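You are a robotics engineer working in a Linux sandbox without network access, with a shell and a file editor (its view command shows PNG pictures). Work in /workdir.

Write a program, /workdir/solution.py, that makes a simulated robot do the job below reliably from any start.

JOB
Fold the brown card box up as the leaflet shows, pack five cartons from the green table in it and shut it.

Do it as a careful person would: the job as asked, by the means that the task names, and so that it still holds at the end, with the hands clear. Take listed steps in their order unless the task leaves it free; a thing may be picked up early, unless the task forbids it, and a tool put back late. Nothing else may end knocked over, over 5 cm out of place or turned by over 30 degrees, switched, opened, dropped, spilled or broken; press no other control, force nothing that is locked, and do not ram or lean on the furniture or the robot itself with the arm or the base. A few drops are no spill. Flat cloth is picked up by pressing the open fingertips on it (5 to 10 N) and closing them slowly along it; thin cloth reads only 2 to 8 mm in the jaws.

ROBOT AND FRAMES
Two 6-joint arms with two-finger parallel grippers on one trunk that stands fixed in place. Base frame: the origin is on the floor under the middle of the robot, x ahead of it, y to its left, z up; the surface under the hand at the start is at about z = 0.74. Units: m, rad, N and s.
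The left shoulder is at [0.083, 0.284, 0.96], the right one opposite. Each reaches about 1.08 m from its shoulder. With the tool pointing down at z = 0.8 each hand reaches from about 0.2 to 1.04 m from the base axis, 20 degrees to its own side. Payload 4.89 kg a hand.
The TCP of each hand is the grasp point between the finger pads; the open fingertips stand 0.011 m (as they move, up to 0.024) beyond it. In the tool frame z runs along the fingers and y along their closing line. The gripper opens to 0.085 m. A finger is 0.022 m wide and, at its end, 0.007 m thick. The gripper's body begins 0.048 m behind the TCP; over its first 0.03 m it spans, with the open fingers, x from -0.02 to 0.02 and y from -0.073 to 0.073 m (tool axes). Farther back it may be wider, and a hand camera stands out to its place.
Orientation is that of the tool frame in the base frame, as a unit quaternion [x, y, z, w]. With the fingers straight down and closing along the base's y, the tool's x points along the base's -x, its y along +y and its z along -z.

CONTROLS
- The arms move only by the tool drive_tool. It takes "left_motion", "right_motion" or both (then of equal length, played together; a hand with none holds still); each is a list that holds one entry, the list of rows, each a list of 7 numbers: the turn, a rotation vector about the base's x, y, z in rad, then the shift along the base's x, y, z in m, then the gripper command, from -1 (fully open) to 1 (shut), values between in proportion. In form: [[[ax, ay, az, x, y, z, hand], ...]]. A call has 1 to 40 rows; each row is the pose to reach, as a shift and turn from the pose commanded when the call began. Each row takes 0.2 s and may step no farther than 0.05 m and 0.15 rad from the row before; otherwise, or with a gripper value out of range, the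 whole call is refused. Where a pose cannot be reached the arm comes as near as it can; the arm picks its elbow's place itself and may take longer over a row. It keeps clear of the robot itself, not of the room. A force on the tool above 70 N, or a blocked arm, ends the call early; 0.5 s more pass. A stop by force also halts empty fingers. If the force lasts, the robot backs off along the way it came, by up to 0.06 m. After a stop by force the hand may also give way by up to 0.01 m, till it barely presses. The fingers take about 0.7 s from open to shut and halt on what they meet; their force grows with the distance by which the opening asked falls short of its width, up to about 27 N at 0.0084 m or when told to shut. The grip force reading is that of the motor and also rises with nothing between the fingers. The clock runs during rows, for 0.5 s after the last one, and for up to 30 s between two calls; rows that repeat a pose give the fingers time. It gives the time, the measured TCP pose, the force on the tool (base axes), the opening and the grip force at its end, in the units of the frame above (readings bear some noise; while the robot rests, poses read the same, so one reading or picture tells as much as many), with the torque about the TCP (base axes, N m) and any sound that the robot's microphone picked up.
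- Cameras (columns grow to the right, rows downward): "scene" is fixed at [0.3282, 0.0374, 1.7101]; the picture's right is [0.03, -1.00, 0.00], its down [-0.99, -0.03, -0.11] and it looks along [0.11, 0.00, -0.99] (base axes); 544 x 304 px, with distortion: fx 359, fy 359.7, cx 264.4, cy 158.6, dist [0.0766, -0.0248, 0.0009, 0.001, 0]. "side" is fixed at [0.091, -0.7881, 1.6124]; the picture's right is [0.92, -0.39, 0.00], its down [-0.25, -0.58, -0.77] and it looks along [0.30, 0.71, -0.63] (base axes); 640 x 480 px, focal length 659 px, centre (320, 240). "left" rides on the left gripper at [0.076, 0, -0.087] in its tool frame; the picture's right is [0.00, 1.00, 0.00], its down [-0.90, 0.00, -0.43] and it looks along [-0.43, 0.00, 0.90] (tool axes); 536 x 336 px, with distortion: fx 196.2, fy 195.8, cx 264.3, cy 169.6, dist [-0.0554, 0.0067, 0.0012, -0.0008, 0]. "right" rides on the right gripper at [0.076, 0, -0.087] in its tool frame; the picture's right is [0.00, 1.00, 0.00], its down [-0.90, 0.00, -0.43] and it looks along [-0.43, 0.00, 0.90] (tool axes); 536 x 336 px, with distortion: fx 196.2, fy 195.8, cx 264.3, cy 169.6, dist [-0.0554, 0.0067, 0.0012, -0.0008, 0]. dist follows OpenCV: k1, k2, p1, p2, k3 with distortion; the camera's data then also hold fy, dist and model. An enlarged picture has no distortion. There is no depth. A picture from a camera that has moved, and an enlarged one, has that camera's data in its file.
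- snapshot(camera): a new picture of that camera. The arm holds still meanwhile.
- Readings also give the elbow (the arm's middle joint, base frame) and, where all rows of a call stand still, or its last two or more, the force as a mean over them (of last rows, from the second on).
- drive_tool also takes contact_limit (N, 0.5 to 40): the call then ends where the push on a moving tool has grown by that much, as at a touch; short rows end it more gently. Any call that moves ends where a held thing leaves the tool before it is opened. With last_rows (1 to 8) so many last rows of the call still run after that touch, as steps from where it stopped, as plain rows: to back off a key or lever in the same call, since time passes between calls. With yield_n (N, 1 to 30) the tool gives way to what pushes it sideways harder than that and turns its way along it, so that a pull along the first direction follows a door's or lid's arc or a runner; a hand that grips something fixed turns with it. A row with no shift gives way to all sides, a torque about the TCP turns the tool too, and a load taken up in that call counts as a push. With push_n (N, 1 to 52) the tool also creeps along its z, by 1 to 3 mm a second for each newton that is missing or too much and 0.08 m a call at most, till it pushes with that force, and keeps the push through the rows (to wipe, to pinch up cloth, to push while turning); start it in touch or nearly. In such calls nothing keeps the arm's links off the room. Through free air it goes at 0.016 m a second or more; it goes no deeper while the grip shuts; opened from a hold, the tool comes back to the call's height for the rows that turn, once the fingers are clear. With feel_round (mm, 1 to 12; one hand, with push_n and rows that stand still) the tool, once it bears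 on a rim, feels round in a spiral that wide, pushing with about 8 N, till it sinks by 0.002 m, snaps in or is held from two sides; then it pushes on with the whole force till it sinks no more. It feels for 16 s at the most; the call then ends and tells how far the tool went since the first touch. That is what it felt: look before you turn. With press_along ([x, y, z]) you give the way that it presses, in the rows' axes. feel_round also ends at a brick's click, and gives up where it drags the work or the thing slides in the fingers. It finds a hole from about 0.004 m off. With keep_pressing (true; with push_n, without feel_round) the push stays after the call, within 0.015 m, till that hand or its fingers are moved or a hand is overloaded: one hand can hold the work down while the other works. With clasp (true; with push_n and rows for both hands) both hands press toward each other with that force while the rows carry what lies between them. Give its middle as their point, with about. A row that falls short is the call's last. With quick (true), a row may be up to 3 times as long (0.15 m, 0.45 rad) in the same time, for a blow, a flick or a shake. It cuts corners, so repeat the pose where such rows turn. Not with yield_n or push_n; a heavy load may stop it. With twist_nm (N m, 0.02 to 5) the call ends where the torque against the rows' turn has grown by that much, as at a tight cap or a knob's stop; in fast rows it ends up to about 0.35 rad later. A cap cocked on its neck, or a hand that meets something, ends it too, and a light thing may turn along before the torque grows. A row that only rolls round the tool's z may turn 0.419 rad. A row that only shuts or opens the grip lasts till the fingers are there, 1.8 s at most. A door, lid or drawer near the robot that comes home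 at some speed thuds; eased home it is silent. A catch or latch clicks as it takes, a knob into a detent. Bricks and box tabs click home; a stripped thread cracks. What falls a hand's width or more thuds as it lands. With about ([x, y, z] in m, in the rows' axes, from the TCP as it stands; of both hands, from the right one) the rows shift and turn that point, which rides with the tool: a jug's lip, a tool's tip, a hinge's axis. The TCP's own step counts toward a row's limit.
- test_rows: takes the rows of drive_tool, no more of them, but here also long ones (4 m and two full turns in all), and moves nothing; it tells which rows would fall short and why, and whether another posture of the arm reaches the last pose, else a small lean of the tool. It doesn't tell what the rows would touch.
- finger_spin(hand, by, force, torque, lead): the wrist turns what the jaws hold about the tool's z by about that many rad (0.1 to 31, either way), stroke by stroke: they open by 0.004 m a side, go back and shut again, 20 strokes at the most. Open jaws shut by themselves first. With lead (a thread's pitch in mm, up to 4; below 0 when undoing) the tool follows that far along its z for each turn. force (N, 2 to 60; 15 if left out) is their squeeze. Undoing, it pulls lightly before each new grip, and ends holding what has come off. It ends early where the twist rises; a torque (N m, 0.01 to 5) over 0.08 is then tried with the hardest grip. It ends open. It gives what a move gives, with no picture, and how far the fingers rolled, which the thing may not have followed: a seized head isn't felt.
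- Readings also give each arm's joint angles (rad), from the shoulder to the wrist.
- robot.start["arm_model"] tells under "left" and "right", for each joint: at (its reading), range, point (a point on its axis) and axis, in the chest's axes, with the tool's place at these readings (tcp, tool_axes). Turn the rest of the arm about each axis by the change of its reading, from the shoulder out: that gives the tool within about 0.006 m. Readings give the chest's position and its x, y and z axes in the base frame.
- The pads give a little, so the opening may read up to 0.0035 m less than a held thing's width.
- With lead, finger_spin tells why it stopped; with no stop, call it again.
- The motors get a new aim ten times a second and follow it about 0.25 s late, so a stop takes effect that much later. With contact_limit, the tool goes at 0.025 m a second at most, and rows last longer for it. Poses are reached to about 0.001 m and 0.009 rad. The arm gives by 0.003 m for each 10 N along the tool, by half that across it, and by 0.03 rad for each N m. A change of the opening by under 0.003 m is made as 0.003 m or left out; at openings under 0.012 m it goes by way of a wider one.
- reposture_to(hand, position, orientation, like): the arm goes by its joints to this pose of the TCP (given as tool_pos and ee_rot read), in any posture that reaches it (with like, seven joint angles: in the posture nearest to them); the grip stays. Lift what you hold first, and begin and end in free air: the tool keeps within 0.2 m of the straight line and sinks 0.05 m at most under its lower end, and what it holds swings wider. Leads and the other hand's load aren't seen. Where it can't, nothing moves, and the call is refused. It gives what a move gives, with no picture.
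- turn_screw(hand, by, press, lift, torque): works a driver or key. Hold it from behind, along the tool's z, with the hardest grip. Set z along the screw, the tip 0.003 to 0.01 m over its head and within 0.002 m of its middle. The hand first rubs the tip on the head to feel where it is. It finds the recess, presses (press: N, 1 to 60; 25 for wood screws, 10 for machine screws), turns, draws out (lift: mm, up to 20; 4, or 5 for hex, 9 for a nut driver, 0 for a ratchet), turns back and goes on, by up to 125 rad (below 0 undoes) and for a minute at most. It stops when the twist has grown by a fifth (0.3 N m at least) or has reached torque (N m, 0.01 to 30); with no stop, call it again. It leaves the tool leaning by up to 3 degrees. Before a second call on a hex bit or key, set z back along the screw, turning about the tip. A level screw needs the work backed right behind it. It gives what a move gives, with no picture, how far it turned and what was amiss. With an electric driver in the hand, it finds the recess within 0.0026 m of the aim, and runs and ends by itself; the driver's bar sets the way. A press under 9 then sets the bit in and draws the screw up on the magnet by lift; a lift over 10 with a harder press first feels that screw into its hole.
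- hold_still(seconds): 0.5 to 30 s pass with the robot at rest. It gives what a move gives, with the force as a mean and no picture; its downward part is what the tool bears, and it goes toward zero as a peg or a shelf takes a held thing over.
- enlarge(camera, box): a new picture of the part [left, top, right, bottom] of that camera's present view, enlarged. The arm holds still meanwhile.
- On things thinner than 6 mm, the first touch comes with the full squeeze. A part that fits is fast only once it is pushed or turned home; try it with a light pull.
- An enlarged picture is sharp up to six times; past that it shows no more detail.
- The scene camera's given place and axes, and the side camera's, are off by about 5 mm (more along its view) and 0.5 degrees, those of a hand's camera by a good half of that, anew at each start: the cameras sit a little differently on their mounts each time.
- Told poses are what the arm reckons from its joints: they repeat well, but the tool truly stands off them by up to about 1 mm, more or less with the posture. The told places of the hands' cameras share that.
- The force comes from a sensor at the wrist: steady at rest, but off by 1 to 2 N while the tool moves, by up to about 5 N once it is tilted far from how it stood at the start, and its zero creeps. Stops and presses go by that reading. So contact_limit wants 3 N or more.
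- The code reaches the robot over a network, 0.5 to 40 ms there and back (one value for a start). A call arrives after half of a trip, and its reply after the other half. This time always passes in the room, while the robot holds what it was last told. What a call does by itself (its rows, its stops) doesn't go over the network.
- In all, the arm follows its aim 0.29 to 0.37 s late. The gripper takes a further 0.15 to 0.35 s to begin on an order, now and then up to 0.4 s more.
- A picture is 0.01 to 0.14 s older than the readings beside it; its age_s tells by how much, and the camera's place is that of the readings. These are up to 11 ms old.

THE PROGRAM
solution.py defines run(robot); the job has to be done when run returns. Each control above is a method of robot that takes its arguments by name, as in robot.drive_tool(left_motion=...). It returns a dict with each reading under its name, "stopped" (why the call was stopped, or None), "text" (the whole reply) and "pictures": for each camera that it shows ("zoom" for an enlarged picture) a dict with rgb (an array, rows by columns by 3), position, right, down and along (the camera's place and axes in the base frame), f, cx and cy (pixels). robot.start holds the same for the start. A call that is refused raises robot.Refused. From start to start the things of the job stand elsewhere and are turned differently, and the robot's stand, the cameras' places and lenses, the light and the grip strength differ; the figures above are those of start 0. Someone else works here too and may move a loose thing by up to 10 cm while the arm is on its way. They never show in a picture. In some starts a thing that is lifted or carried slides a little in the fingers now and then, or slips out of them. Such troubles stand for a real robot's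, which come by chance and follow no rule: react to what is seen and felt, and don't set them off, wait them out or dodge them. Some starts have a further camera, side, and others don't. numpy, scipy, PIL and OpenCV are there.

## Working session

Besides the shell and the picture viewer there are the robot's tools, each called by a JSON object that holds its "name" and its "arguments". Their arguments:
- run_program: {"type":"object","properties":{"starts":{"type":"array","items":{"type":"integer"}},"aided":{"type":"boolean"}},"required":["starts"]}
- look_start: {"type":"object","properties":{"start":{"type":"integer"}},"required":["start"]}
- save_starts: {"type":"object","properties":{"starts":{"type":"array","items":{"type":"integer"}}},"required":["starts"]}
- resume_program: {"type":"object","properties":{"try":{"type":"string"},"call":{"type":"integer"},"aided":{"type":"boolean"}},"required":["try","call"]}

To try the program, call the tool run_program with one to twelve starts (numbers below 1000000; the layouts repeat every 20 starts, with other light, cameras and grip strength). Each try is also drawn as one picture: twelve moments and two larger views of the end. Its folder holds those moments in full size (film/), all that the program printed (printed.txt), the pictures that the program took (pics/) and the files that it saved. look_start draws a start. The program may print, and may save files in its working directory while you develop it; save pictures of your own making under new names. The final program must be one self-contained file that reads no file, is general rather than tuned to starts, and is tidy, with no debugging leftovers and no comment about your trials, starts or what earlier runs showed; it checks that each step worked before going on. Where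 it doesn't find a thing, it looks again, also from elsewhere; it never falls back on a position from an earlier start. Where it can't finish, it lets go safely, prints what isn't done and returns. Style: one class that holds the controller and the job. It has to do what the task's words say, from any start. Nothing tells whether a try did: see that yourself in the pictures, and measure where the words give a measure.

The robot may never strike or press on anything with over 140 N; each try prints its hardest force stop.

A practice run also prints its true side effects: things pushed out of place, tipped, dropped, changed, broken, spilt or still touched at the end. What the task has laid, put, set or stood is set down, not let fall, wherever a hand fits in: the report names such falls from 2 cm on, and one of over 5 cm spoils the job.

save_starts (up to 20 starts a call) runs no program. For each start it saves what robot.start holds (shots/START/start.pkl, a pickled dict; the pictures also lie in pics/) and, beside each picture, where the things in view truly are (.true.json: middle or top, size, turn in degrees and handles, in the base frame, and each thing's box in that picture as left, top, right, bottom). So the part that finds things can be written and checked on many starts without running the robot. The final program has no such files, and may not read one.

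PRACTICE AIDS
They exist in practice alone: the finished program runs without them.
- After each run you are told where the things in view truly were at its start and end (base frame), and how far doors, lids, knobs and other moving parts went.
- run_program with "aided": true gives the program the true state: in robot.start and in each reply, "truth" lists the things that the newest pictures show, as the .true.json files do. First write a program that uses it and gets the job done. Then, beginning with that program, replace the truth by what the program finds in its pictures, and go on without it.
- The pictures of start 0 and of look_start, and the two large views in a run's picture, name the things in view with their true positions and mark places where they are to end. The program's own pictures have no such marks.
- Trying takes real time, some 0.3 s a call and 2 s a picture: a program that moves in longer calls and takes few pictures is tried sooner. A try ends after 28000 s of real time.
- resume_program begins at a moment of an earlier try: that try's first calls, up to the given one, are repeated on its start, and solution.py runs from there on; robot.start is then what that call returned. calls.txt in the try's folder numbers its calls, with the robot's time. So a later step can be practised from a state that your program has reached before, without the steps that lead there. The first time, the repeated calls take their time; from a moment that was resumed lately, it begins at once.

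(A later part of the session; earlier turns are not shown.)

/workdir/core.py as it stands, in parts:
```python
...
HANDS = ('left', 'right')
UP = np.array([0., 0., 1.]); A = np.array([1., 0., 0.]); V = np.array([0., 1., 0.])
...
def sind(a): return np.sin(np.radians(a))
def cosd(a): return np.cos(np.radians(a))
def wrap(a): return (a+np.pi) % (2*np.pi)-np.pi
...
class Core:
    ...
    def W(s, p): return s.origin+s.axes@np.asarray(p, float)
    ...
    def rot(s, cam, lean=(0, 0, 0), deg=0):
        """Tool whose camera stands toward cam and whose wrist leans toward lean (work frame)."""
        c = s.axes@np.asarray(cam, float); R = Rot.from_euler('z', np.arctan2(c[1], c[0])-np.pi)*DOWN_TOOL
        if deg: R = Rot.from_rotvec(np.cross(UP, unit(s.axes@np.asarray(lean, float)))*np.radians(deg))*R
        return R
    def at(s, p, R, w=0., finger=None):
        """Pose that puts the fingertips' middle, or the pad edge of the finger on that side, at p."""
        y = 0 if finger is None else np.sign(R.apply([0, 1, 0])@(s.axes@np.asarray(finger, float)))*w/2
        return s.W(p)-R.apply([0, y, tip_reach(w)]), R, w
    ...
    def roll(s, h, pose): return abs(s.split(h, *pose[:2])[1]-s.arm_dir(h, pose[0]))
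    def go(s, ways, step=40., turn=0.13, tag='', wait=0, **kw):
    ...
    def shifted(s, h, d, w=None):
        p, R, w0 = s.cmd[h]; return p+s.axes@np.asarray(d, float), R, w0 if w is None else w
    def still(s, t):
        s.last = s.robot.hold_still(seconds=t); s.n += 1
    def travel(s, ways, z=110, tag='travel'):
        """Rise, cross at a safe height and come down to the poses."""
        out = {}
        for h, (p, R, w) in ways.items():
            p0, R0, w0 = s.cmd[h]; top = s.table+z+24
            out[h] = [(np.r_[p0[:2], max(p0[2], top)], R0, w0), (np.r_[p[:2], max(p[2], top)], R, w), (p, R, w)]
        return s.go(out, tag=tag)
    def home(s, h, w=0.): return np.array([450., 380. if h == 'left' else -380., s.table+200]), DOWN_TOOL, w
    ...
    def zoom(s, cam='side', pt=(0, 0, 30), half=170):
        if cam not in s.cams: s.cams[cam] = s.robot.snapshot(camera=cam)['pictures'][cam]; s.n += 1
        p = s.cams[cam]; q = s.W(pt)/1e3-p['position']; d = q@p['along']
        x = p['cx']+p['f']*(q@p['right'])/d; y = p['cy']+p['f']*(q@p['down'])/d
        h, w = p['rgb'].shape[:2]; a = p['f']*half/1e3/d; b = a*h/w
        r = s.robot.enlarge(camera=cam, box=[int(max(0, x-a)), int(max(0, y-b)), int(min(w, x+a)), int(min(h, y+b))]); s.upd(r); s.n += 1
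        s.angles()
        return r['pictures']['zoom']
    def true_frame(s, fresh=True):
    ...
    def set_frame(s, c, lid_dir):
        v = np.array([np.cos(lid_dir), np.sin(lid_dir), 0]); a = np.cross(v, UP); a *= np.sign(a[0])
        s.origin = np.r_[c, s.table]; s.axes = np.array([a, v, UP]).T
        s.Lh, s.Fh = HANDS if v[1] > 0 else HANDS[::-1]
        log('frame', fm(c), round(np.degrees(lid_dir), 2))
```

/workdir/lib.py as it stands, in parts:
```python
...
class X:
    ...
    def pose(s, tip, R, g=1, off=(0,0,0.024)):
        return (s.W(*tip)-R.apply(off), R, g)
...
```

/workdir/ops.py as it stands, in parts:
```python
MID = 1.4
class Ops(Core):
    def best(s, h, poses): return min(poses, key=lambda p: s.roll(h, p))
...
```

View /workdir/m1.png

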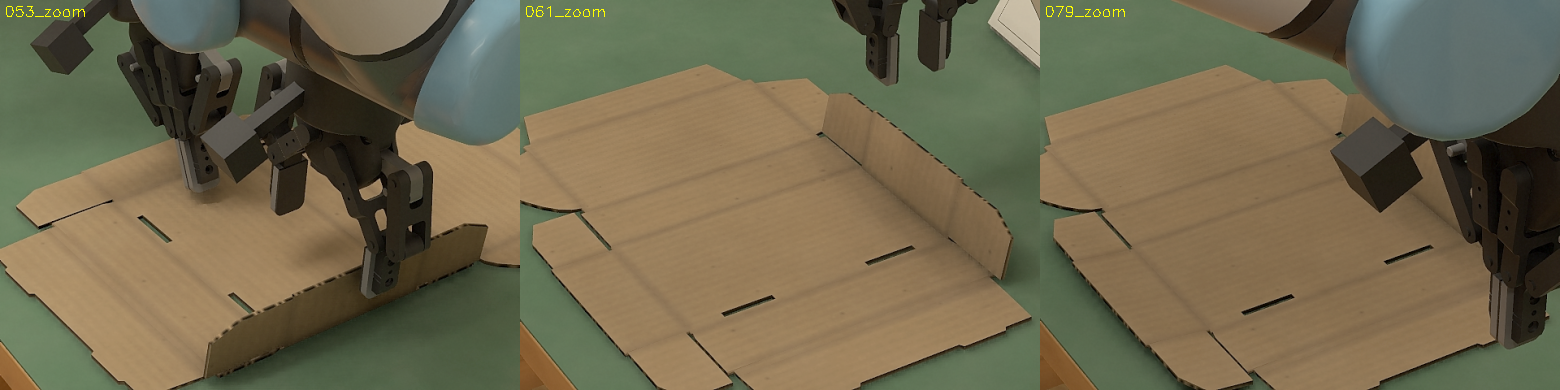

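```bash
cd /workdir && ls && cat core.py
```

```text
core.py
e1.py
e2.py
e3.py
e4.py
e5.py
e6.py
e7.py
e8.py
geo0.py
lg
lib.py
m1.png
m2.png
mk.sh
mont.py
ops.py
ortho.npy
ortho0.py
pics
runs
shots
solution.py
start0
top0.py
import numpy as np, pickle, time, cv2
from scipy.spatial.transform import Rotation as Rot
_f = open('log.txt', 'w')
def log(*a): _f.write(' '.join(map(str, a))+'\n'); _f.flush()
def fm(v, n=1): return '['+' '.join(f'{x:.{n}f}' for x in v)+']'
HANDS = ('left', 'right')
UP = np.array([0., 0., 1.]); A = np.array([1., 0., 0.]); V = np.array([0., 1., 0.])
DOWN_TOOL = Rot.from_quat([0, 1, 0, 0])
def unit(v): return np.asarray(v, float)/np.linalg.norm(v)
def sind(a): return np.sin(np.radians(a))
def cosd(a): return np.cos(np.radians(a))
def wrap(a): return (a+np.pi) % (2*np.pi)-np.pi
def tip_reach(w): return np.sqrt(57.2**2-(w/2-6)**2)-33.0
class Failed(Exception): pass

class Core:
    """Lengths in mm. Poses are (TCP position, rotation, jaw opening) in the base frame."""
    def __init__(s, robot):
        s.robot = robot; s.last = robot.start; s.cmd = {}; s.n = 0; s.T = {}; s.cams = dict(robot.start['pictures'])
        for h in HANDS: s.cmd[h] = s.measured(h)+(min(85, s.last[h+'_gripper_width']*1e3),)
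        s.table = 739.7; s.origin = np.array([0, 0, s.table]); s.axes = np.eye(3)
        s.upd(robot.start)
    def measured(s, h): return np.array(s.last[h+'_tool_pos'])*1e3, Rot.from_quat(s.last[h+'_ee_rot'])
    def force(s, h): return np.array(s.last[h+'_wrist_force'])@s.axes
    def W(s, p): return s.origin+s.axes@np.asarray(p, float)
    def L(s, p): return (p-s.origin)@s.axes
    def arm_dir(s, h, p):
        k = 1 if h == 'left' else -1; d = p[:2]-[60, 420*k]
        return np.arctan2(d[1], d[0])+k*np.arcsin(min(1, 134/np.linalg.norm(d)))
    def rot(s, cam, lean=(0, 0, 0), deg=0):
        """Tool whose camera stands toward cam and whose wrist leans toward lean (work frame)."""
        c = s.axes@np.asarray(cam, float); R = Rot.from_euler('z', np.arctan2(c[1], c[0])-np.pi)*DOWN_TOOL
        if deg: R = Rot.from_rotvec(np.cross(UP, unit(s.axes@np.asarray(lean, float)))*np.radians(deg))*R
        return R
    def at(s, p, R, w=0., finger=None):
        """Pose that puts the fingertips' middle, or the pad edge of the finger on that side, at p."""
        y = 0 if finger is None else np.sign(R.apply([0, 1, 0])@(s.axes@np.asarray(finger, float)))*w/2
        return s.W(p)-R.apply([0, y, tip_reach(w)]), R, w
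    def where(s, h, finger=None):
        p, R = s.measured(h); w = s.last[h+'_gripper_width']*1e3
        y = 0 if finger is None else np.sign(R.apply([0, 1, 0])@(s.axes@np.asarray(finger, float)))*w/2
        return s.L(p+R.apply([0, y, tip_reach(w)]))
    def split(s, h, p, R):
        z = -R.apply(UP); ax = np.cross(UP, z); n = np.linalg.norm(ax)
        tilt = ax/n*np.arctan2(n, z[2]) if n > 1e-9 else np.zeros(3)
        x = -(Rot.from_rotvec(-tilt)*R).apply(A); d = s.arm_dir(h, p)
        return tilt, d+wrap(np.arctan2(x[1], x[0])-d)
    def roll(s, h, pose): return abs(s.split(h, *pose[:2])[1]-s.arm_dir(h, pose[0]))
    def go(s, ways, step=40., turn=0.13, tag='', wait=0, **kw):
        ways = {h: w if isinstance(w, list) else [w] for h, w in ways.items()}
        cur = {h: s.cmd[h] for h in ways}; rows = {h: [] for h in ways}
        for i in range(max(len(w) for w in ways.values())):
            tg = {h: w[min(i, len(w)-1)] for h, w in ways.items()}
            ends = {h: (s.split(h, *cur[h][:2]), s.split(h, *tg[h][:2])) for h in ways}
            k = max(1, *[int(np.ceil(max(np.linalg.norm(tg[h][0]-cur[h][0])/step, np.hypot(np.linalg.norm(b[0]-a[0]), b[1]-a[1])/turn)-1e-9)) for h, (a, b) in ends.items()])
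            for h, (a, b) in ends.items():
                for t in np.arange(1, k+1)/k:
                    R = Rot.from_rotvec(a[0]+(b[0]-a[0])*t)*Rot.from_euler('z', a[1]+(b[1]-a[1])*t)*DOWN_TOOL
                    rows[h].append((cur[h][0]+(tg[h][0]-cur[h][0])*t, R, tg[h][2]))
            cur = tg
        for h in ways: rows[h] += [rows[h][-1]]*int(round(wait/0.2))
        N = len(rows[h])
        for a in range(0, N, 40):
            args = {h+'_motion': [[[*map(float, (R*s.cmd[h][1].inv()).as_rotvec()), *map(float, (p-s.cmd[h][0])/1e3), float(np.clip(1-w/42.5, -1, 1))] for p, R, w in rows[h][a:a+40]]] for h in ways}
            s.last = r = s.robot.drive_tool(**args, **kw); s.n += 1
            for h in ways: s.cmd[h] = rows[h][min(a+40, N)-1]
            if a+40 >= N or r['stopped']: s.log(tag, ways)
            if r['stopped']:
                for h in HANDS: s.cmd[h] = s.measured(h)+(s.cmd[h][2],)
                break
        return r
    def shifted(s, h, d, w=None):
        p, R, w0 = s.cmd[h]; return p+s.axes@np.asarray(d, float), R, w0 if w is None else w
    def still(s, t):
        s.last = s.robot.hold_still(seconds=t); s.n += 1
    def travel(s, ways, z=110, tag='travel'):
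        """Rise, cross at a safe height and come down to the poses."""
        out = {}
        for h, (p, R, w) in ways.items():
            p0, R0, w0 = s.cmd[h]; top = s.table+z+24
            out[h] = [(np.r_[p0[:2], max(p0[2], top)], R0, w0), (np.r_[p[:2], max(p[2], top)], R, w), (p, R, w)]
        return s.go(out, tag=tag)
    def home(s, h, w=0.): return np.array([450., 380. if h == 'left' else -380., s.table+200]), DOWN_TOOL, w
    # ---- development aids
    def upd(s, r):
        if r.get('truth'):
            s.fresh = {t['name'][15:]: t for t in r['truth'] if t['name'].startswith('brown')}; s.T.update(s.fresh)
            s.cartons = [t for t in r['truth'] if t['name'] == 'carton']
    def log(s, tag, hands=HANDS):
        r = s.last; o = f"#{s.n} t={r['time_s']:.0f} {tag}"
        for h in HANDS:
            if h in hands:
                e = (s.measured(h)[0]-s.cmd[h][0])@s.axes
                o += f" |{h[0]} {fm(s.where(h),0)}"+(f" e{fm(e)}" if abs(e).max() > 1.2 else '')+f" F{fm(s.force(h))} w{r[h+'_gripper_width']*1e3:.1f}"
            elif np.linalg.norm(s.force(h)) > 2: o += f" |{h[0]} F{fm(s.force(h),0)}"
        if r['stopped']: o += ' STOP '+str(r['stopped'])[:150]
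        extra = [l for l in r['text'].split('\n') if not l.startswith(('time_s', 'left_', 'right_', 'left joints', 'right joints', 'chest', 'stopped'))]
        if extra: o += ' TXT '+' / '.join(extra)[:300]
        log(o)
    def angles(s):
        b = s.fresh.get('')
        short = lambda k: {'lid': 'lid', 'lid flap': 'flap'}.get(k, ''.join(w[0] for w in k.split()))
        log('    ', (fm(s.L(np.array(b['centre'])*1e3), 0), b['yaw'], b['tilt']) if b else None, ' '.join(f"{short(k)}={t['now']:.0f}" for k, t in sorted(s.fresh.items()) if 'now' in t and abs(t['now']) > 1.5))
    def zoom(s, cam='side', pt=(0, 0, 30), half=170):
        if cam not in s.cams: s.cams[cam] = s.robot.snapshot(camera=cam)['pictures'][cam]; s.n += 1
        p = s.cams[cam]; q = s.W(pt)/1e3-p['position']; d = q@p['along']
        x = p['cx']+p['f']*(q@p['right'])/d; y = p['cy']+p['f']*(q@p['down'])/d
        h, w = p['rgb'].shape[:2]; a = p['f']*half/1e3/d; b = a*h/w
        r = s.robot.enlarge(camera=cam, box=[int(max(0, x-a)), int(max(0, y-b)), int(min(w, x+a)), int(min(h, y+b))]); s.upd(r); s.n += 1
        s.angles()
        return r['pictures']['zoom']
    def true_frame(s, fresh=True):
        if fresh:
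            r = s.robot.snapshot(camera='scene'); s.cams['scene'] = r['pictures']['scene']; s.upd(r); s.n += 1
        b = s.T['']; yaw = np.radians(b['yaw']); c = np.array(b['centre'][:2])*1e3
        P = {'': (0, 0), 'inside': (0, 1.7), 'left side': (-96.5, 0), 'right side': (96.5, 0), 'front wall': (0, -54.6), 'back wall': (0, 54.5)}
        if all(abs(s.fresh.get(k, {'now': 0})['now']) < 2 for k in ('back wall', 'lid')) and ('back wall' in s.fresh or 'lid' in s.fresh):
            P.update({'lid': (0, 99.6), 'lid flap': (0, 198.5), 'left lid wing': (-92.2, 149.3), 'right lid wing': (92.2, 149.3)})
        pts = [(P[k], np.array(t.get('pivot', t.get('centre', t.get('top')))[:2])*1e3) for k, t in s.fresh.items() if k in P]
        if pts:
            m = np.array([complex(*a) for a, _ in pts]); o = np.array([complex(*b) for _, b in pts])
            yaw = np.angle(((m-m.mean()).conj()*(o-o.mean())).sum()+1e4*np.exp(1j*yaw)); c = (o-m*np.exp(1j*yaw)).mean(); c = np.array([c.real, c.imag])
        s.set_frame(c, yaw+np.pi/2)
    def set_frame(s, c, lid_dir):
        v = np.array([np.cos(lid_dir), np.sin(lid_dir), 0]); a = np.cross(v, UP); a *= np.sign(a[0])
        s.origin = np.r_[c, s.table]; s.axes = np.array([a, v, UP]).T
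        s.Lh, s.Fh = HANDS if v[1] > 0 else HANDS[::-1]
        log('frame', fm(c), round(np.degrees(lid_dir), 2))
```

```bash
cd /workdir && cat ops.py e8.py mk.sh lg mont.py; ./lg
```

```text
MID = 1.4
class Ops(Core):
    def best(s, h, poses): return min(poses, key=lambda p: s.roll(h, p))
    def hand_on(s, side): return 'left' if (s.axes@side)[1] > 0 else 'right'
    def carton_pose(s, h, c, yaw, z, w):
        ps = [(np.r_[c, s.table+z+tip_reach(w)], Rot.from_euler('z', yaw+k*np.pi)*DOWN_TOOL, w) for k in (0, 1)]
        return s.best(h, ps)
    def move_carton(s, c, yaw, c2, yaw2):
        h = 'left' if c2[1] > 0 else 'right'
        s.travel({h: s.carton_pose(h, c, yaw, 45, 50)}, z=70)
        s.go({h: s.carton_pose(h, c, yaw, 8, 50)}, step=15)
        p = s.carton_pose(h, c, yaw, 8, 21); s.go({h: p}, wait=1.0, tag='grip'); log('grip force', s.last[h+'_grip_force'])
        s.travel({h: s.carton_pose(h, c2, yaw2, 16, 21)}, z=50)
        s.go({h: s.carton_pose(h, c2, yaw2, 8.5, 21)}, step=4)
        s.go({h: s.shifted(h, (0, 0, 0), 40)}, wait=0.6); s.go({h: s.shifted(h, (0, 0, 70))})
    def hold_pose(s, h, p, lean, deg=20, z=12):
        side = np.cross(unit(lean), UP)
        return s.best(h, [s.at((p[0], p[1], z), s.rot(k*side, lean, deg)) for k in (1, -1)])
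    def press(s, h, mm=19):
        s.go({h: s.shifted(h, (0, 0, -mm))}, step=4, tag='press')
    def lift_rot(s, h, p, out, deg=6):
        side = np.cross(out, UP)
        return s.best(h, [s.at(p, s.rot(k*side, out, deg), 85, out) for k in (1, -1)])[1]
    def lift_edge(s, h, R, hinge, out, length, top, squeeze=4.5):
        """hinge: point on the crease at table level. The finger stands 8 mm over the table beside the edge."""
        P = lambda r, a, d: s.at(hinge+out*(r*cosd(a)+d*sind(a))+UP*(MID+r*sind(a)-d*cosd(a)), R, 85, out)
        s.go({h: [P(length+6, 0, 3.6), P(length-squeeze, 0, 3.6)]}, step=3, tag='edge')
        s.go({h: [P(length-squeeze, a, 1.9) for a in np.linspace(0, top, int(np.radians(top)*length/3)+1)]}, tag='lift', wait=1.0)
    def push_pose(s, R, hinge, out, length, a, w=85, finger=None):
        finger = out if finger is None else finger
        if a >= 90: r = length-7; p = out*(r*cosd(a)+MID*sind(a))+UP*(MID+r*sind(a)-MID*cosd(a))
        else: p = out*(length*cosd(a)+MID*sind(a))+UP*max(1, MID+length*sind(a)-7)
        return s.at(hinge+p, R, w, finger)
    def side_wall(s, k, h, lean):
        g = HANDS[h == 'left']; out = k*A; hinge = 96.5*out; R = s.lift_rot(h, 148*out, out)
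        s.travel({g: s.hold_pose(g, -45*out+lean*20, lean), h: s.at(148*out+8*UP, R, 85, out)}); s.press(g)
        s.lift_edge(h, R, hinge, out, 45, 40)
        s.go({h: [s.shifted(h, 22*out), s.at(150*out+5*UP, R, 85, out)]}, step=15)
        s.go({h: [s.push_pose(R, hinge, out, 45, a) for a in np.linspace(15, 137, 21)]}, tag='over'); s.still(7)
        s.go({h: [s.push_pose(R, hinge, out, 45, a) for a in np.linspace(130, 65, 6)]}, tag='back')
        s.go({g: s.shifted(g, (0, 0, 19))}, step=5)
    def drag(s, k, h, c, lid_dir):
        out = k*A; g = HANDS[h == 'left']
        v0 = s.axes[:, 1]; turn = wrap(lid_dir-np.arctan2(v0[1], v0[0])); c0 = s.origin[:2]
        def moved(pose, t):
            Q = Rot.from_euler('z', turn*t); mid0 = s.W((0, 40, 0)); mid1 = np.r_[c, s.table]+Rot.from_euler('z', turn).apply(mid0-s.origin)
            return mid0+(mid1-mid0)*t+Q.apply(pose[0]-mid0), Q*pose[1], pose[2]
        R = min([s.rot(j*V) for j in (1, -1)], key=lambda R: max(s.roll(h, moved(s.at(96.5*out, R), t)) for t in np.linspace(0, 1, 7)))
        s.travel({g: s.home(g), h: s.at(99*out+22*UP, R, 40)})
        p = s.at(96.5*out+22*UP, R, 0); s.go({h: p}, wait=1.0, tag='pinch')
        s.go({h: [moved(p, t) for t in np.linspace(0, 1, 16)]}, tag='drag', turn=0.1)
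        s.set_frame(c, lid_dir)
        s.go({h: s.shifted(h, (0, 0, 0), 30)}, wait=0.8); s.go({h: s.shifted(h, (0, 0, 80))})
def run(robot):
    s = Ops(robot); s.true_frame()
    spots={1:[(420,420),(540,420),(660,420)],-1:[(420,-480),(540,-480)]}
    for t in sorted(s.cartons,key=lambda t:-abs(t['centre'][1])):
        c=np.array(t['centre'][:2])*1e3
        if abs(c[1])<340: s.move_carton(c,np.radians(t['yaw']),np.array(spots[int(np.sign(c[1]))].pop(0),float),0)
    s.true_frame()
    k=1; h=s.hand_on(k*A)
    s.side_wall(k,h,-k*A); s.true_frame(); s.zoom()
    far=(s.axes@(k*A)).copy()
    v0=s.axes[:,1]; far=Rot.from_euler('z',np.pi/2-np.arctan2(v0[1],v0[0])).apply(far)[0]>0
    s.drag(k,h,np.array([535.,-40.]),np.pi/2); s.zoom(); s.true_frame()
    k=-1 if far else 1
    s.side_wall(k,s.Fh,V)
    s.travel({h:s.home(h) for h in HANDS}); s.true_frame(); s.zoom()
#!/bin/bash
cat core.py ops.py "$1" > solution.py
#!/bin/bash
d=$(ls -d runs/${1}* | tail -1); cat $(find $d -name log.txt); grep -A12 Traceback $d/printed.txt | tail -12
#!/usr/bin/env python3
# usage: mont.py [run prefix or -] [cols] [width] [first] [last] [glob]
import sys,glob,numpy as np,cv2
a=sys.argv[1:]+[None]*6
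d=sorted(glob.glob('runs/*'))[-1] if a[0] in(None,'-') else sorted(glob.glob('runs/'+a[0]+'*'))[0]
cols=int(a[1] or 3);w=int(a[2] or 520)
fs=[f for f in sorted(glob.glob(d+'/'+(a[5] or 'pics/*.png'))) if '/000_' not in f]
print(d,len(fs))
fs=fs[int(a[3] or 0):(int(a[4]) if a[4] and a[4]!='-' else None)]
ims=[]
for f in fs:
    i=cv2.imread(f);i=cv2.resize(i,(w,int(i.shape[0]*w/i.shape[1])),interpolation=cv2.INTER_AREA)
    i=(255*(i/255.)**0.75).astype(np.uint8)
    cv2.putText(i,f.split('/')[-1][:-4],(4,16),0,0.5,(0,255,255),1);ims.append(i)
rows=[]
for k in range(0,len(ims),cols):
    r=ims[k:k+cols];h=max(i.shape[0] for i in r)
    r=[np.pad(i,((0,h-i.shape[0]),(0,0),(0,0))) for i in r]+[np.zeros((h,w,3),np.uint8)]*(cols-len(r))
    rows.append(np.hstack(r))
cv2.imwrite('m1.png',np.vstack(rows))
frame [544.7 -71.4] 3.72
#2 t=2 travel |r [191 67 45] F[0.5 0.3 0.3] w50.5
#3 t=4  |r [191 67 8] F[0.3 0.3 0.2] w50.5
#4 t=6 grip |r [191 67 8] F[0.1 -0.3 -0.1] w22.8
grip force 8.2
#5 t=8 travel |r [400 -151 16] F[0.7 0.4 0.5] w22.8
#6 t=9  |r [400 -151 9] F[-0.5 -0.1 -0.2] w22.8
#7 t=11  |r [400 -151 10] F[-0.3 0.0 0.1] w40.3
#8 t=12  |r [400 -151 80] F[0.6 0.4 -0.2] w40.3
#9 t=14 travel |l [-304 131 45] F[0.3 0.4 0.1] w50.5
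#10 t=16  |l [-304 131 8] F[0.4 0.1 0.1] w50.5
#11 t=18 grip |l [-304 131 8] F[0.0 0.0 -0.4] w22.8
grip force 8.1
#12 t=20 travel |l [-498 -93 17] F[-0.1 0.1 -0.2] w22.8
#13 t=21  |l [-499 -93 9] F[0.5 0.2 0.2] w22.8
#14 t=23  |l [-499 -93 10] F[0.1 0.2 0.3] w40.3
#15 t=24  |l [-499 -93 80] F[0.4 0.1 -0.9] w40.3
#16 t=26 travel |l [-291 -42 45] F[0.2 0.5 0.2] w50.5
#17 t=28  |l [-291 -41 8] F[0.4 0.4 0.2] w50.5
#18 t=30 grip |l [-291 -41 8] F[0.2 0.3 -0.6] w22.8
grip force 8.3
#19 t=32 travel |l [-491 27 16] F[0.5 0.4 -0.1] w22.8
#20 t=33  |l [-491 27 9] F[0.3 0.3 -0.1] w22.8
#21 t=35  |l [-491 27 10] F[0.3 0.2 0.1] w40.3
#22 t=36  |l [-491 27 80] F[0.2 0.3 -0.3] w40.3
#23 t=38 travel |l [-200 122 45] F[0.6 0.4 0.3] w50.5
#24 t=40  |l [-199 122 8] F[0.2 0.5 0.2] w50.5
#25 t=41 grip |l [-200 122 8] F[0.5 0.1 0.0] w22.8
grip force 7.8
#26 t=44 travel |l [-483 147 16] F[-0.1 0.0 0.1] w22.8
#27 t=45  |l [-483 147 9] F[0.2 0.3 0.1] w22.8
#28 t=47  |l [-483 147 10] F[0.0 0.3 0.2] w40.3
#29 t=48  |l [-483 147 80] F[0.0 0.0 -0.8] w40.3
frame [544.6 -71.3] 3.9
#31 t=52 travel |l [-65 0 12] F[0.4 -0.2 -0.7] w0.0 |r [105 -0 12] F[0.4 0.2 0.4] w85.1
#32 t=54 press |l [-65 0 4] e[0.2 0.0 10.5] F[-3.0 -5.7 23.2] w0.0
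#33 t=56 edge |l F[-3 -5 23] |r [99 1 4] e[3.7 0.6 1.8] F[9.8 -0.2 4.5] w85.5
#34 t=60 lift |l F[-4 -5 23] |r [89 0 32] e[2.3 0.4 1.0] F[8.2 0.9 2.0] w85.5
#35 t=61  |l F[-3 -5 24] |r [108 -1 10] F[0.2 0.4 0.1] w85.1
#36 t=66 over |l F[-4 -5 23] |r [28 -0 34] e[0.7 -0.2 1.5] F[4.5 0.5 2.9] w85.1
#38 t=75 back |l F[-4 -4 23] |r [74 -0 40] F[0.0 0.0 0.0] w85.1
#39 t=76  |l [-65 -0 12] F[-0.1 -0.3 -1.1] w0.0
frame [544.9 -71.4] 3.71
     ('[-0 0 2]', -86.0, 0) rs=78
#42 t=80 travel |l [-456 -66 176] F[0.0 0.3 -0.2] w0.0 |r [99 0 22] F[0.0 0.2 0.8] w39.9
#43 t=82 pinch |r [97 -0 22] F[0.4 0.8 -0.2] w2.7
#44 t=89 drag |r [-26 88 22] F[0.9 -0.1 0.1] w2.7
frame [535.0 -40.0] 90.0
#45 t=91  |r [97 0 23] F[0.3 -0.3 -0.1] w30.0
#46 t=92  |r [97 -0 103] F[0.5 0.1 -0.1] w30.0
     ('[0 -1 2]', 0.0, 0) rs=78
frame [535.1 -40.6] 90.12
#49 t=96 travel |l [45 20 12] F[-0.0 -0.8 -0.1] w0.0 |r [-106 -0 13] F[-0.4 0.3 0.1] w85.1
#50 t=98 press |l [45 20 3] e[0.2 -0.1 10.5] F[-6.1 2.0 23.1] w0.0
#51 t=100 edge |l F[-4 2 22] |r [-98 -0 4] e[-3.0 -0.3 1.7] F[-10.3 -1.1 5.7] w85.5
#52 t=104 lift |l F[-2 1 22] |r [-87 0 31] F[0.2 0.1 0.7] w85.1
#53 t=105  |l F[-2 1 22] |r [-108 0 10] F[0.6 -0.2 0.2] w85.1
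#54 t=110 over |l F[2 -0 20] |r [-31 1 37] e[-3.7 0.8 3.9] F[-14.1 -2.9 8.9] w84.4
#56 t=119 back |l F[2 0 21] |r [-75 0 40] F[1.1 -0.4 -0.3] w85.1
#57 t=121  |l [45 20 12] F[-0.0 -0.7 -1.1] w0.0
#58 t=125 travel |l [-84 420 176] F[0.4 -0.4 -0.3] w0.0 |r [-86 -339 176] F[0.3 -0.4 0.0] w0.0
frame [536.0 -40.5] 90.08
     ('[0 -0 2]', 0.0, 0) 
```

```bash
cd /workdir && ls runs runs/013_start14 runs/013_start14/* | head -80; ls pics start0/pics; cat top0.py | head -40
```

```text
runs/013_start14/calls.txt
runs/013_start14/film.png
runs/013_start14/log.txt
runs/013_start14/printed.txt
runs/013_start14/solution.py

runs:
002_start18
003_start14
004_start14
005_start14
006_start14
007_start14
008_start14
009_start14
010_start14
011_start14
012_start14
013_start14

runs/013_start14:
calls.txt
film
film.png
log.txt
pics
printed.txt
solution.py

runs/013_start14/film:
00_0s.png
01_6s.png
02_23s.png
03_35s.png
04_47s.png
05_53s.png
06_73s.png
07_82s.png
08_92s.png
09_104s.png
10_125s.png
11_125s.png

runs/013_start14/pics:
000_left.json
000_left.png
000_right.json
000_right.png
000_scene.json
000_scene.png
000_side.json
000_side.png
001_scene.json
001_scene.png
038_scene.json
038_scene.png
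052_scene.json
052_scene.png
053_zoom.json
053_zoom.png
061_zoom.json
061_zoom.png
062_scene.json
062_scene.png
078_scene.json
078_scene.png
079_zoom.json
079_zoom.png
pics:

start0/pics:
000_left.json
000_left.png
000_right.json
000_right.png
000_scene.json
000_scene.png
000_side.json
000_side.png
import pickle,numpy as np,cv2
def project(p,P):
    q=P-p['position'];z=q@p['along'];x=q@p['right']/z;y=q@p['down']/z
    if 'dist' in p:
        k1,k2,p1,p2,k3=p['dist'];r=x*x+y*y;g=1+r*(k1+r*(k2+r*k3))
        x,y=np.where(r<2.5,x*g+2*p1*x*y+p2*(r+2*x*x),9),y*g+p1*(r+2*y*y)+2*p2*x*y
    return p['cx']+p['f']*x,p['cy']+p.get('fy',p['f'])*y
ims=[]
s=0.004
X,Y=np.meshgrid(np.arange(1.05,0.05,-s),np.arange(0.8,-0.8,-s),indexing='ij')
for i in range(20):
    p=pickle.load(open(f'shots/{i}/start.pkl','rb'))['pictures']['scene']
    x,y=project(p,np.stack([X,Y,X*0+0.74],-1))
    im=cv2.remap(p['rgb'],x.astype('f'),y.astype('f'),cv2.INTER_LINEAR)[...,::-1].copy()
    for xx in (0.2,0.4,0.6,0.8): cv2.line(im,(0,int((1.05-xx)/s)),(400,int((1.05-xx)/s)),(200,200,200),1)
    for yy in (-0.4,0,0.4): cv2.line(im,(int((0.8-yy)/s),0),(int((0.8-yy)/s),250),(200,200,200),1)
    cv2.putText(im,str(i),(4,16),0,0.6,(0,255,255),2);ims.append(im)
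cv2.imwrite('m1.png',np.vstack([np.hstack(ims[k:k+4]) for k in range(0,20,4)]))
```

View /workdir/start0/pics/000_side.png

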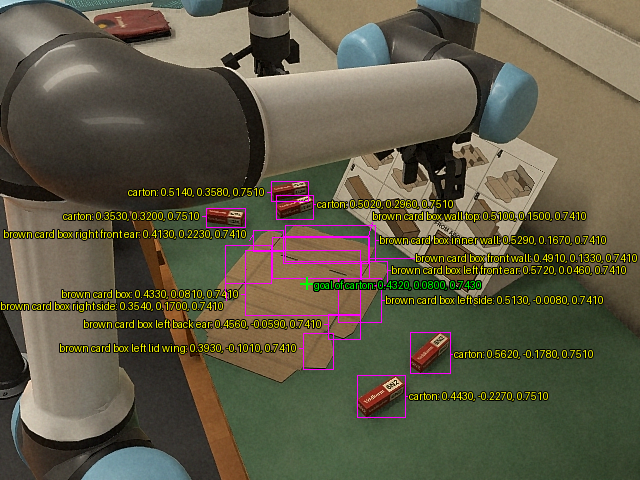

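View /workdir/runs/013_start14/film.png

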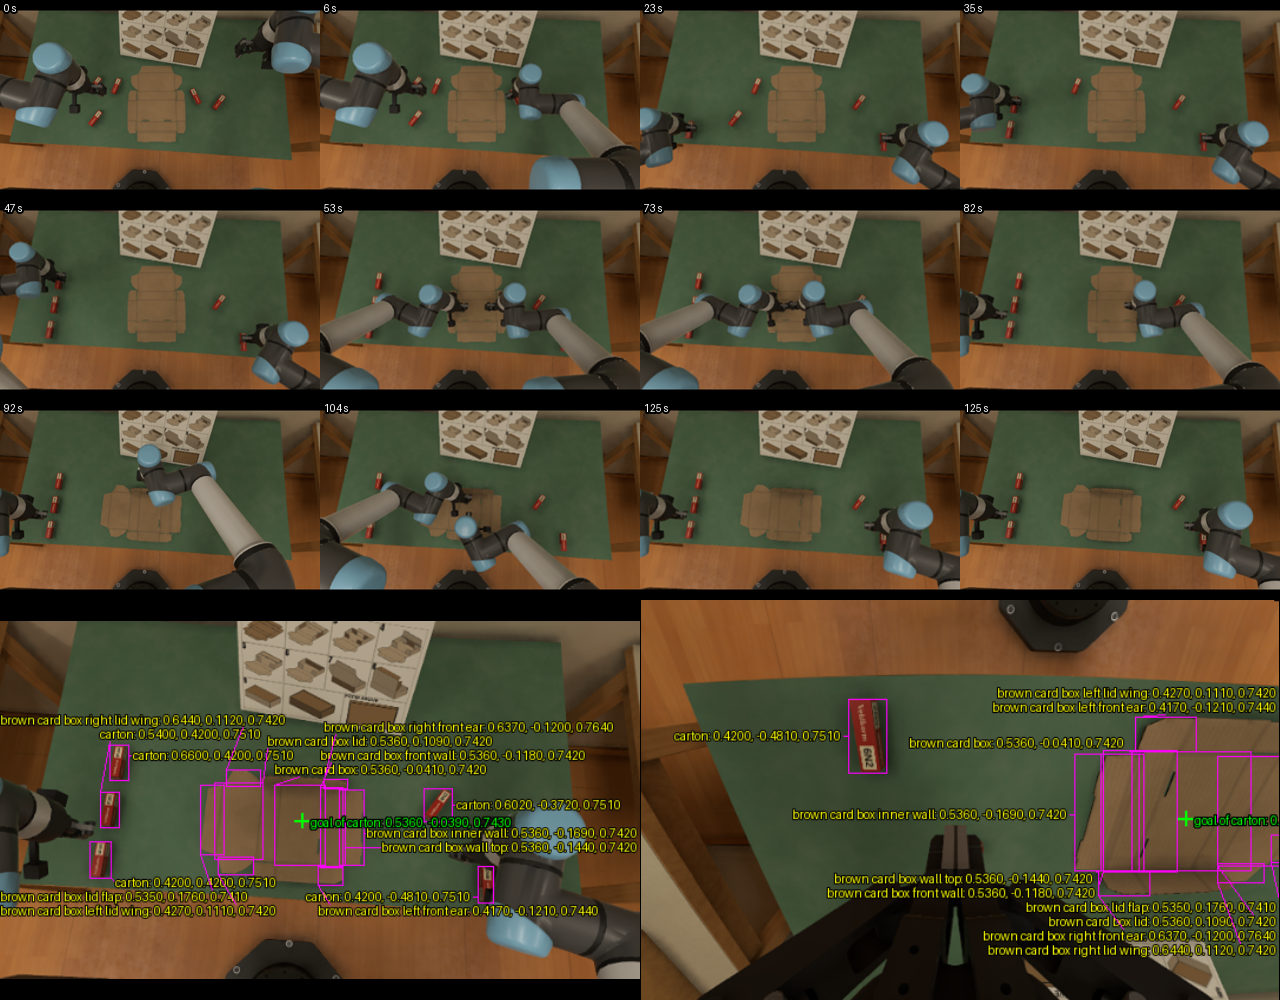

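```bash
cd /workdir && cat runs/013_start14/calls.txt | tail -32; cat runs/013_start14/printed.txt | tail -20
```

```text
29 48.2 s drive_tool
30 48.2 s snapshot
31 51.9 s drive_tool
32 53.5 s drive_tool
33 55.7 s drive_tool
34 59.5 s drive_tool
35 60.9 s drive_tool
36 65.8 s drive_tool
37 73.3 s hold_still
38 75.1 s drive_tool
39 76.5 s drive_tool
40 76.5 s snapshot
41 76.6 s enlarge
42 80.4 s drive_tool
43 82.2 s drive_tool
44 89.0 s drive_tool
45 91.3 s drive_tool
46 92.3 s drive_tool
47 92.3 s enlarge
48 92.3 s snapshot
49 96.0 s drive_tool
50 97.6 s drive_tool
51 99.8 s drive_tool
52 103.6 s drive_tool
53 105.0 s drive_tool
54 109.9 s drive_tool
55 117.4 s hold_still
56 119.2 s drive_tool
57 120.6 s drive_tool
58 124.6 s drive_tool
59 124.7 s snapshot
60 124.7 s enlarge
```

```bash
cd /workdir
python3 - <<'E'
import re
s=open('ops.py').read()
i=s.index('    def hold_pose')
s=s[:i]+'''    def side_of(s, h): return V if h == s.Lh else -V
    def hold(s, h, v, a=0., w=85., deg=25, others={}):
        """Press the card on the table with both open fingertips."""
        out = s.side_of(h); s.travel({h: s.at((a, v, 12), s.rot(out, out, deg), w), **others})
        s.go({h: s.shifted(h, (0, 0, -19))}, step=4, tag='press')
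    def unhold(s, h): s.go({h: s.shifted(h, (0, 0, 19))}, step=5)
    def lift_rot(s, h, out, deg=6):
        side = np.cross(out, UP)
        return s.best(h, [s.at(150*out, s.rot(k*side, out, deg), 85, out) for k in (1, -1)])[1]
    def lift_edge(s, h, R, hinge, out, length, top, squeeze=4.5, a0=0):
        """hinge: point on the crease at table level. The finger stands 8 mm over the table beside the edge."""
        P = lambda r, a, d: s.at(hinge+out*(r*cosd(a)+d*sind(a))+UP*(MID+r*sind(a)-d*cosd(a)), R, 85, out)
        s.go({h: [P(length+6, 0, 3.6), P(length-squeeze, 0, 3.6)]}, step=3, tag='edge')
        s.go({h: [P(length-squeeze, a, 1.9) for a in np.linspace(0, top, int(np.radians(top)*length/3)+1)]}, tag='lift', wait=1.0)
    def push_pose(s, R, hinge, out, length, a, w=85, finger=None):
        finger = out if finger is None else finger
        if a >= 90: r = length-7; p = out*(r*cosd(a)+MID*sind(a))+UP*(MID+r*sind(a)-MID*cosd(a))
        else: p = out*(length*cosd(a)+MID*sind(a))+UP*max(0, MID+length*sind(a)-9)
        return s.at(hinge+p, R, w, finger)
    def side_wall(s, k, h):
        out = k*A; hinge = 96.5*out+8*s.side_of(h); R = s.rot(s.side_of(h), out, 6)
        beside = s.at(hinge+52*out+8*UP, R, 85, out)
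        s.travel({h: beside})
        s.lift_edge(h, R, hinge, out, 45, 36)
        s.go({h: [s.shifted(h, 22*out), beside]}, step=15); s.zoom()
        P = lambda r, a, d: s.at(hinge+out*r*cosd(a)+UP*(MID+r*sind(a)-d), R, 85, out)
        s.go({h: [P(51, 0, 1), P(41, 0, 1)]}, step=3, tag='edge2')
        s.go({h: [P(41, a, 1+a/5) for a in np.linspace(0, 45, 10)]}, tag='lift2')
        s.go({h: [s.push_pose(R, hinge, out, 45, a) for a in np.linspace(55, 137, 15)]}, tag='over'); s.still(7)
        s.go({h: [s.push_pose(R, hinge, out, 45, a) for a in np.linspace(130, 65, 6)]}, tag='back')
    def drag(s, h, c, lid_dir, mm=4):
        v0 = s.axes[:, 1]; turn = wrap(lid_dir-np.arctan2(v0[1], v0[0]))
        def moved(pose, t):
            Q = Rot.from_euler('z', turn*t); mid0 = s.W((0, 40, 0)); mid1 = np.r_[c, s.table]+Rot.from_euler('z', turn).apply(mid0-s.origin)
            return mid0+(mid1-mid0)*t+Q.apply(pose[0]-mid0), Q*pose[1], pose[2]
        R = min([s.rot(j*V) for j in (1, -1)], key=lambda R: max(s.roll(h, moved(s.at(30*V, R), t)) for t in np.linspace(0, 1, 7)))
        s.travel({h: s.at(30*V+12*UP, R, 85)})
        p = s.at(30*V+(2.8-mm)*UP, R, 85); s.go({h: p}, step=4, tag='press')
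        s.go({h: [moved(p, t) for t in np.linspace(0, 1, 16)]}, tag='drag', turn=0.1)
        s.set_frame(c, lid_dir)
        s.go({h: s.shifted(h, (0, 0, 12))}, step=4)
'''
open('ops.py','w').write(s)
E
cat > e9.py <<'E'
def run(robot):
    s = Ops(robot); s.true_frame()
    s.drag('right',np.array([535.,-40.]),np.pi/2)
    s.travel({h:s.home(h,85) for h in HANDS}); s.zoom(); s.true_frame()
    s.hold(s.Lh,42)
    s.side_wall(1,s.Fh); s.zoom()
    s.side_wall(-1,s.Fh); s.zoom()
    s.unhold(s.Lh)
    s.travel({h:s.home(h) for h in HANDS}); s.true_frame(); s.zoom()
E
./mk.sh e9.py
```

```text
(no output)
```

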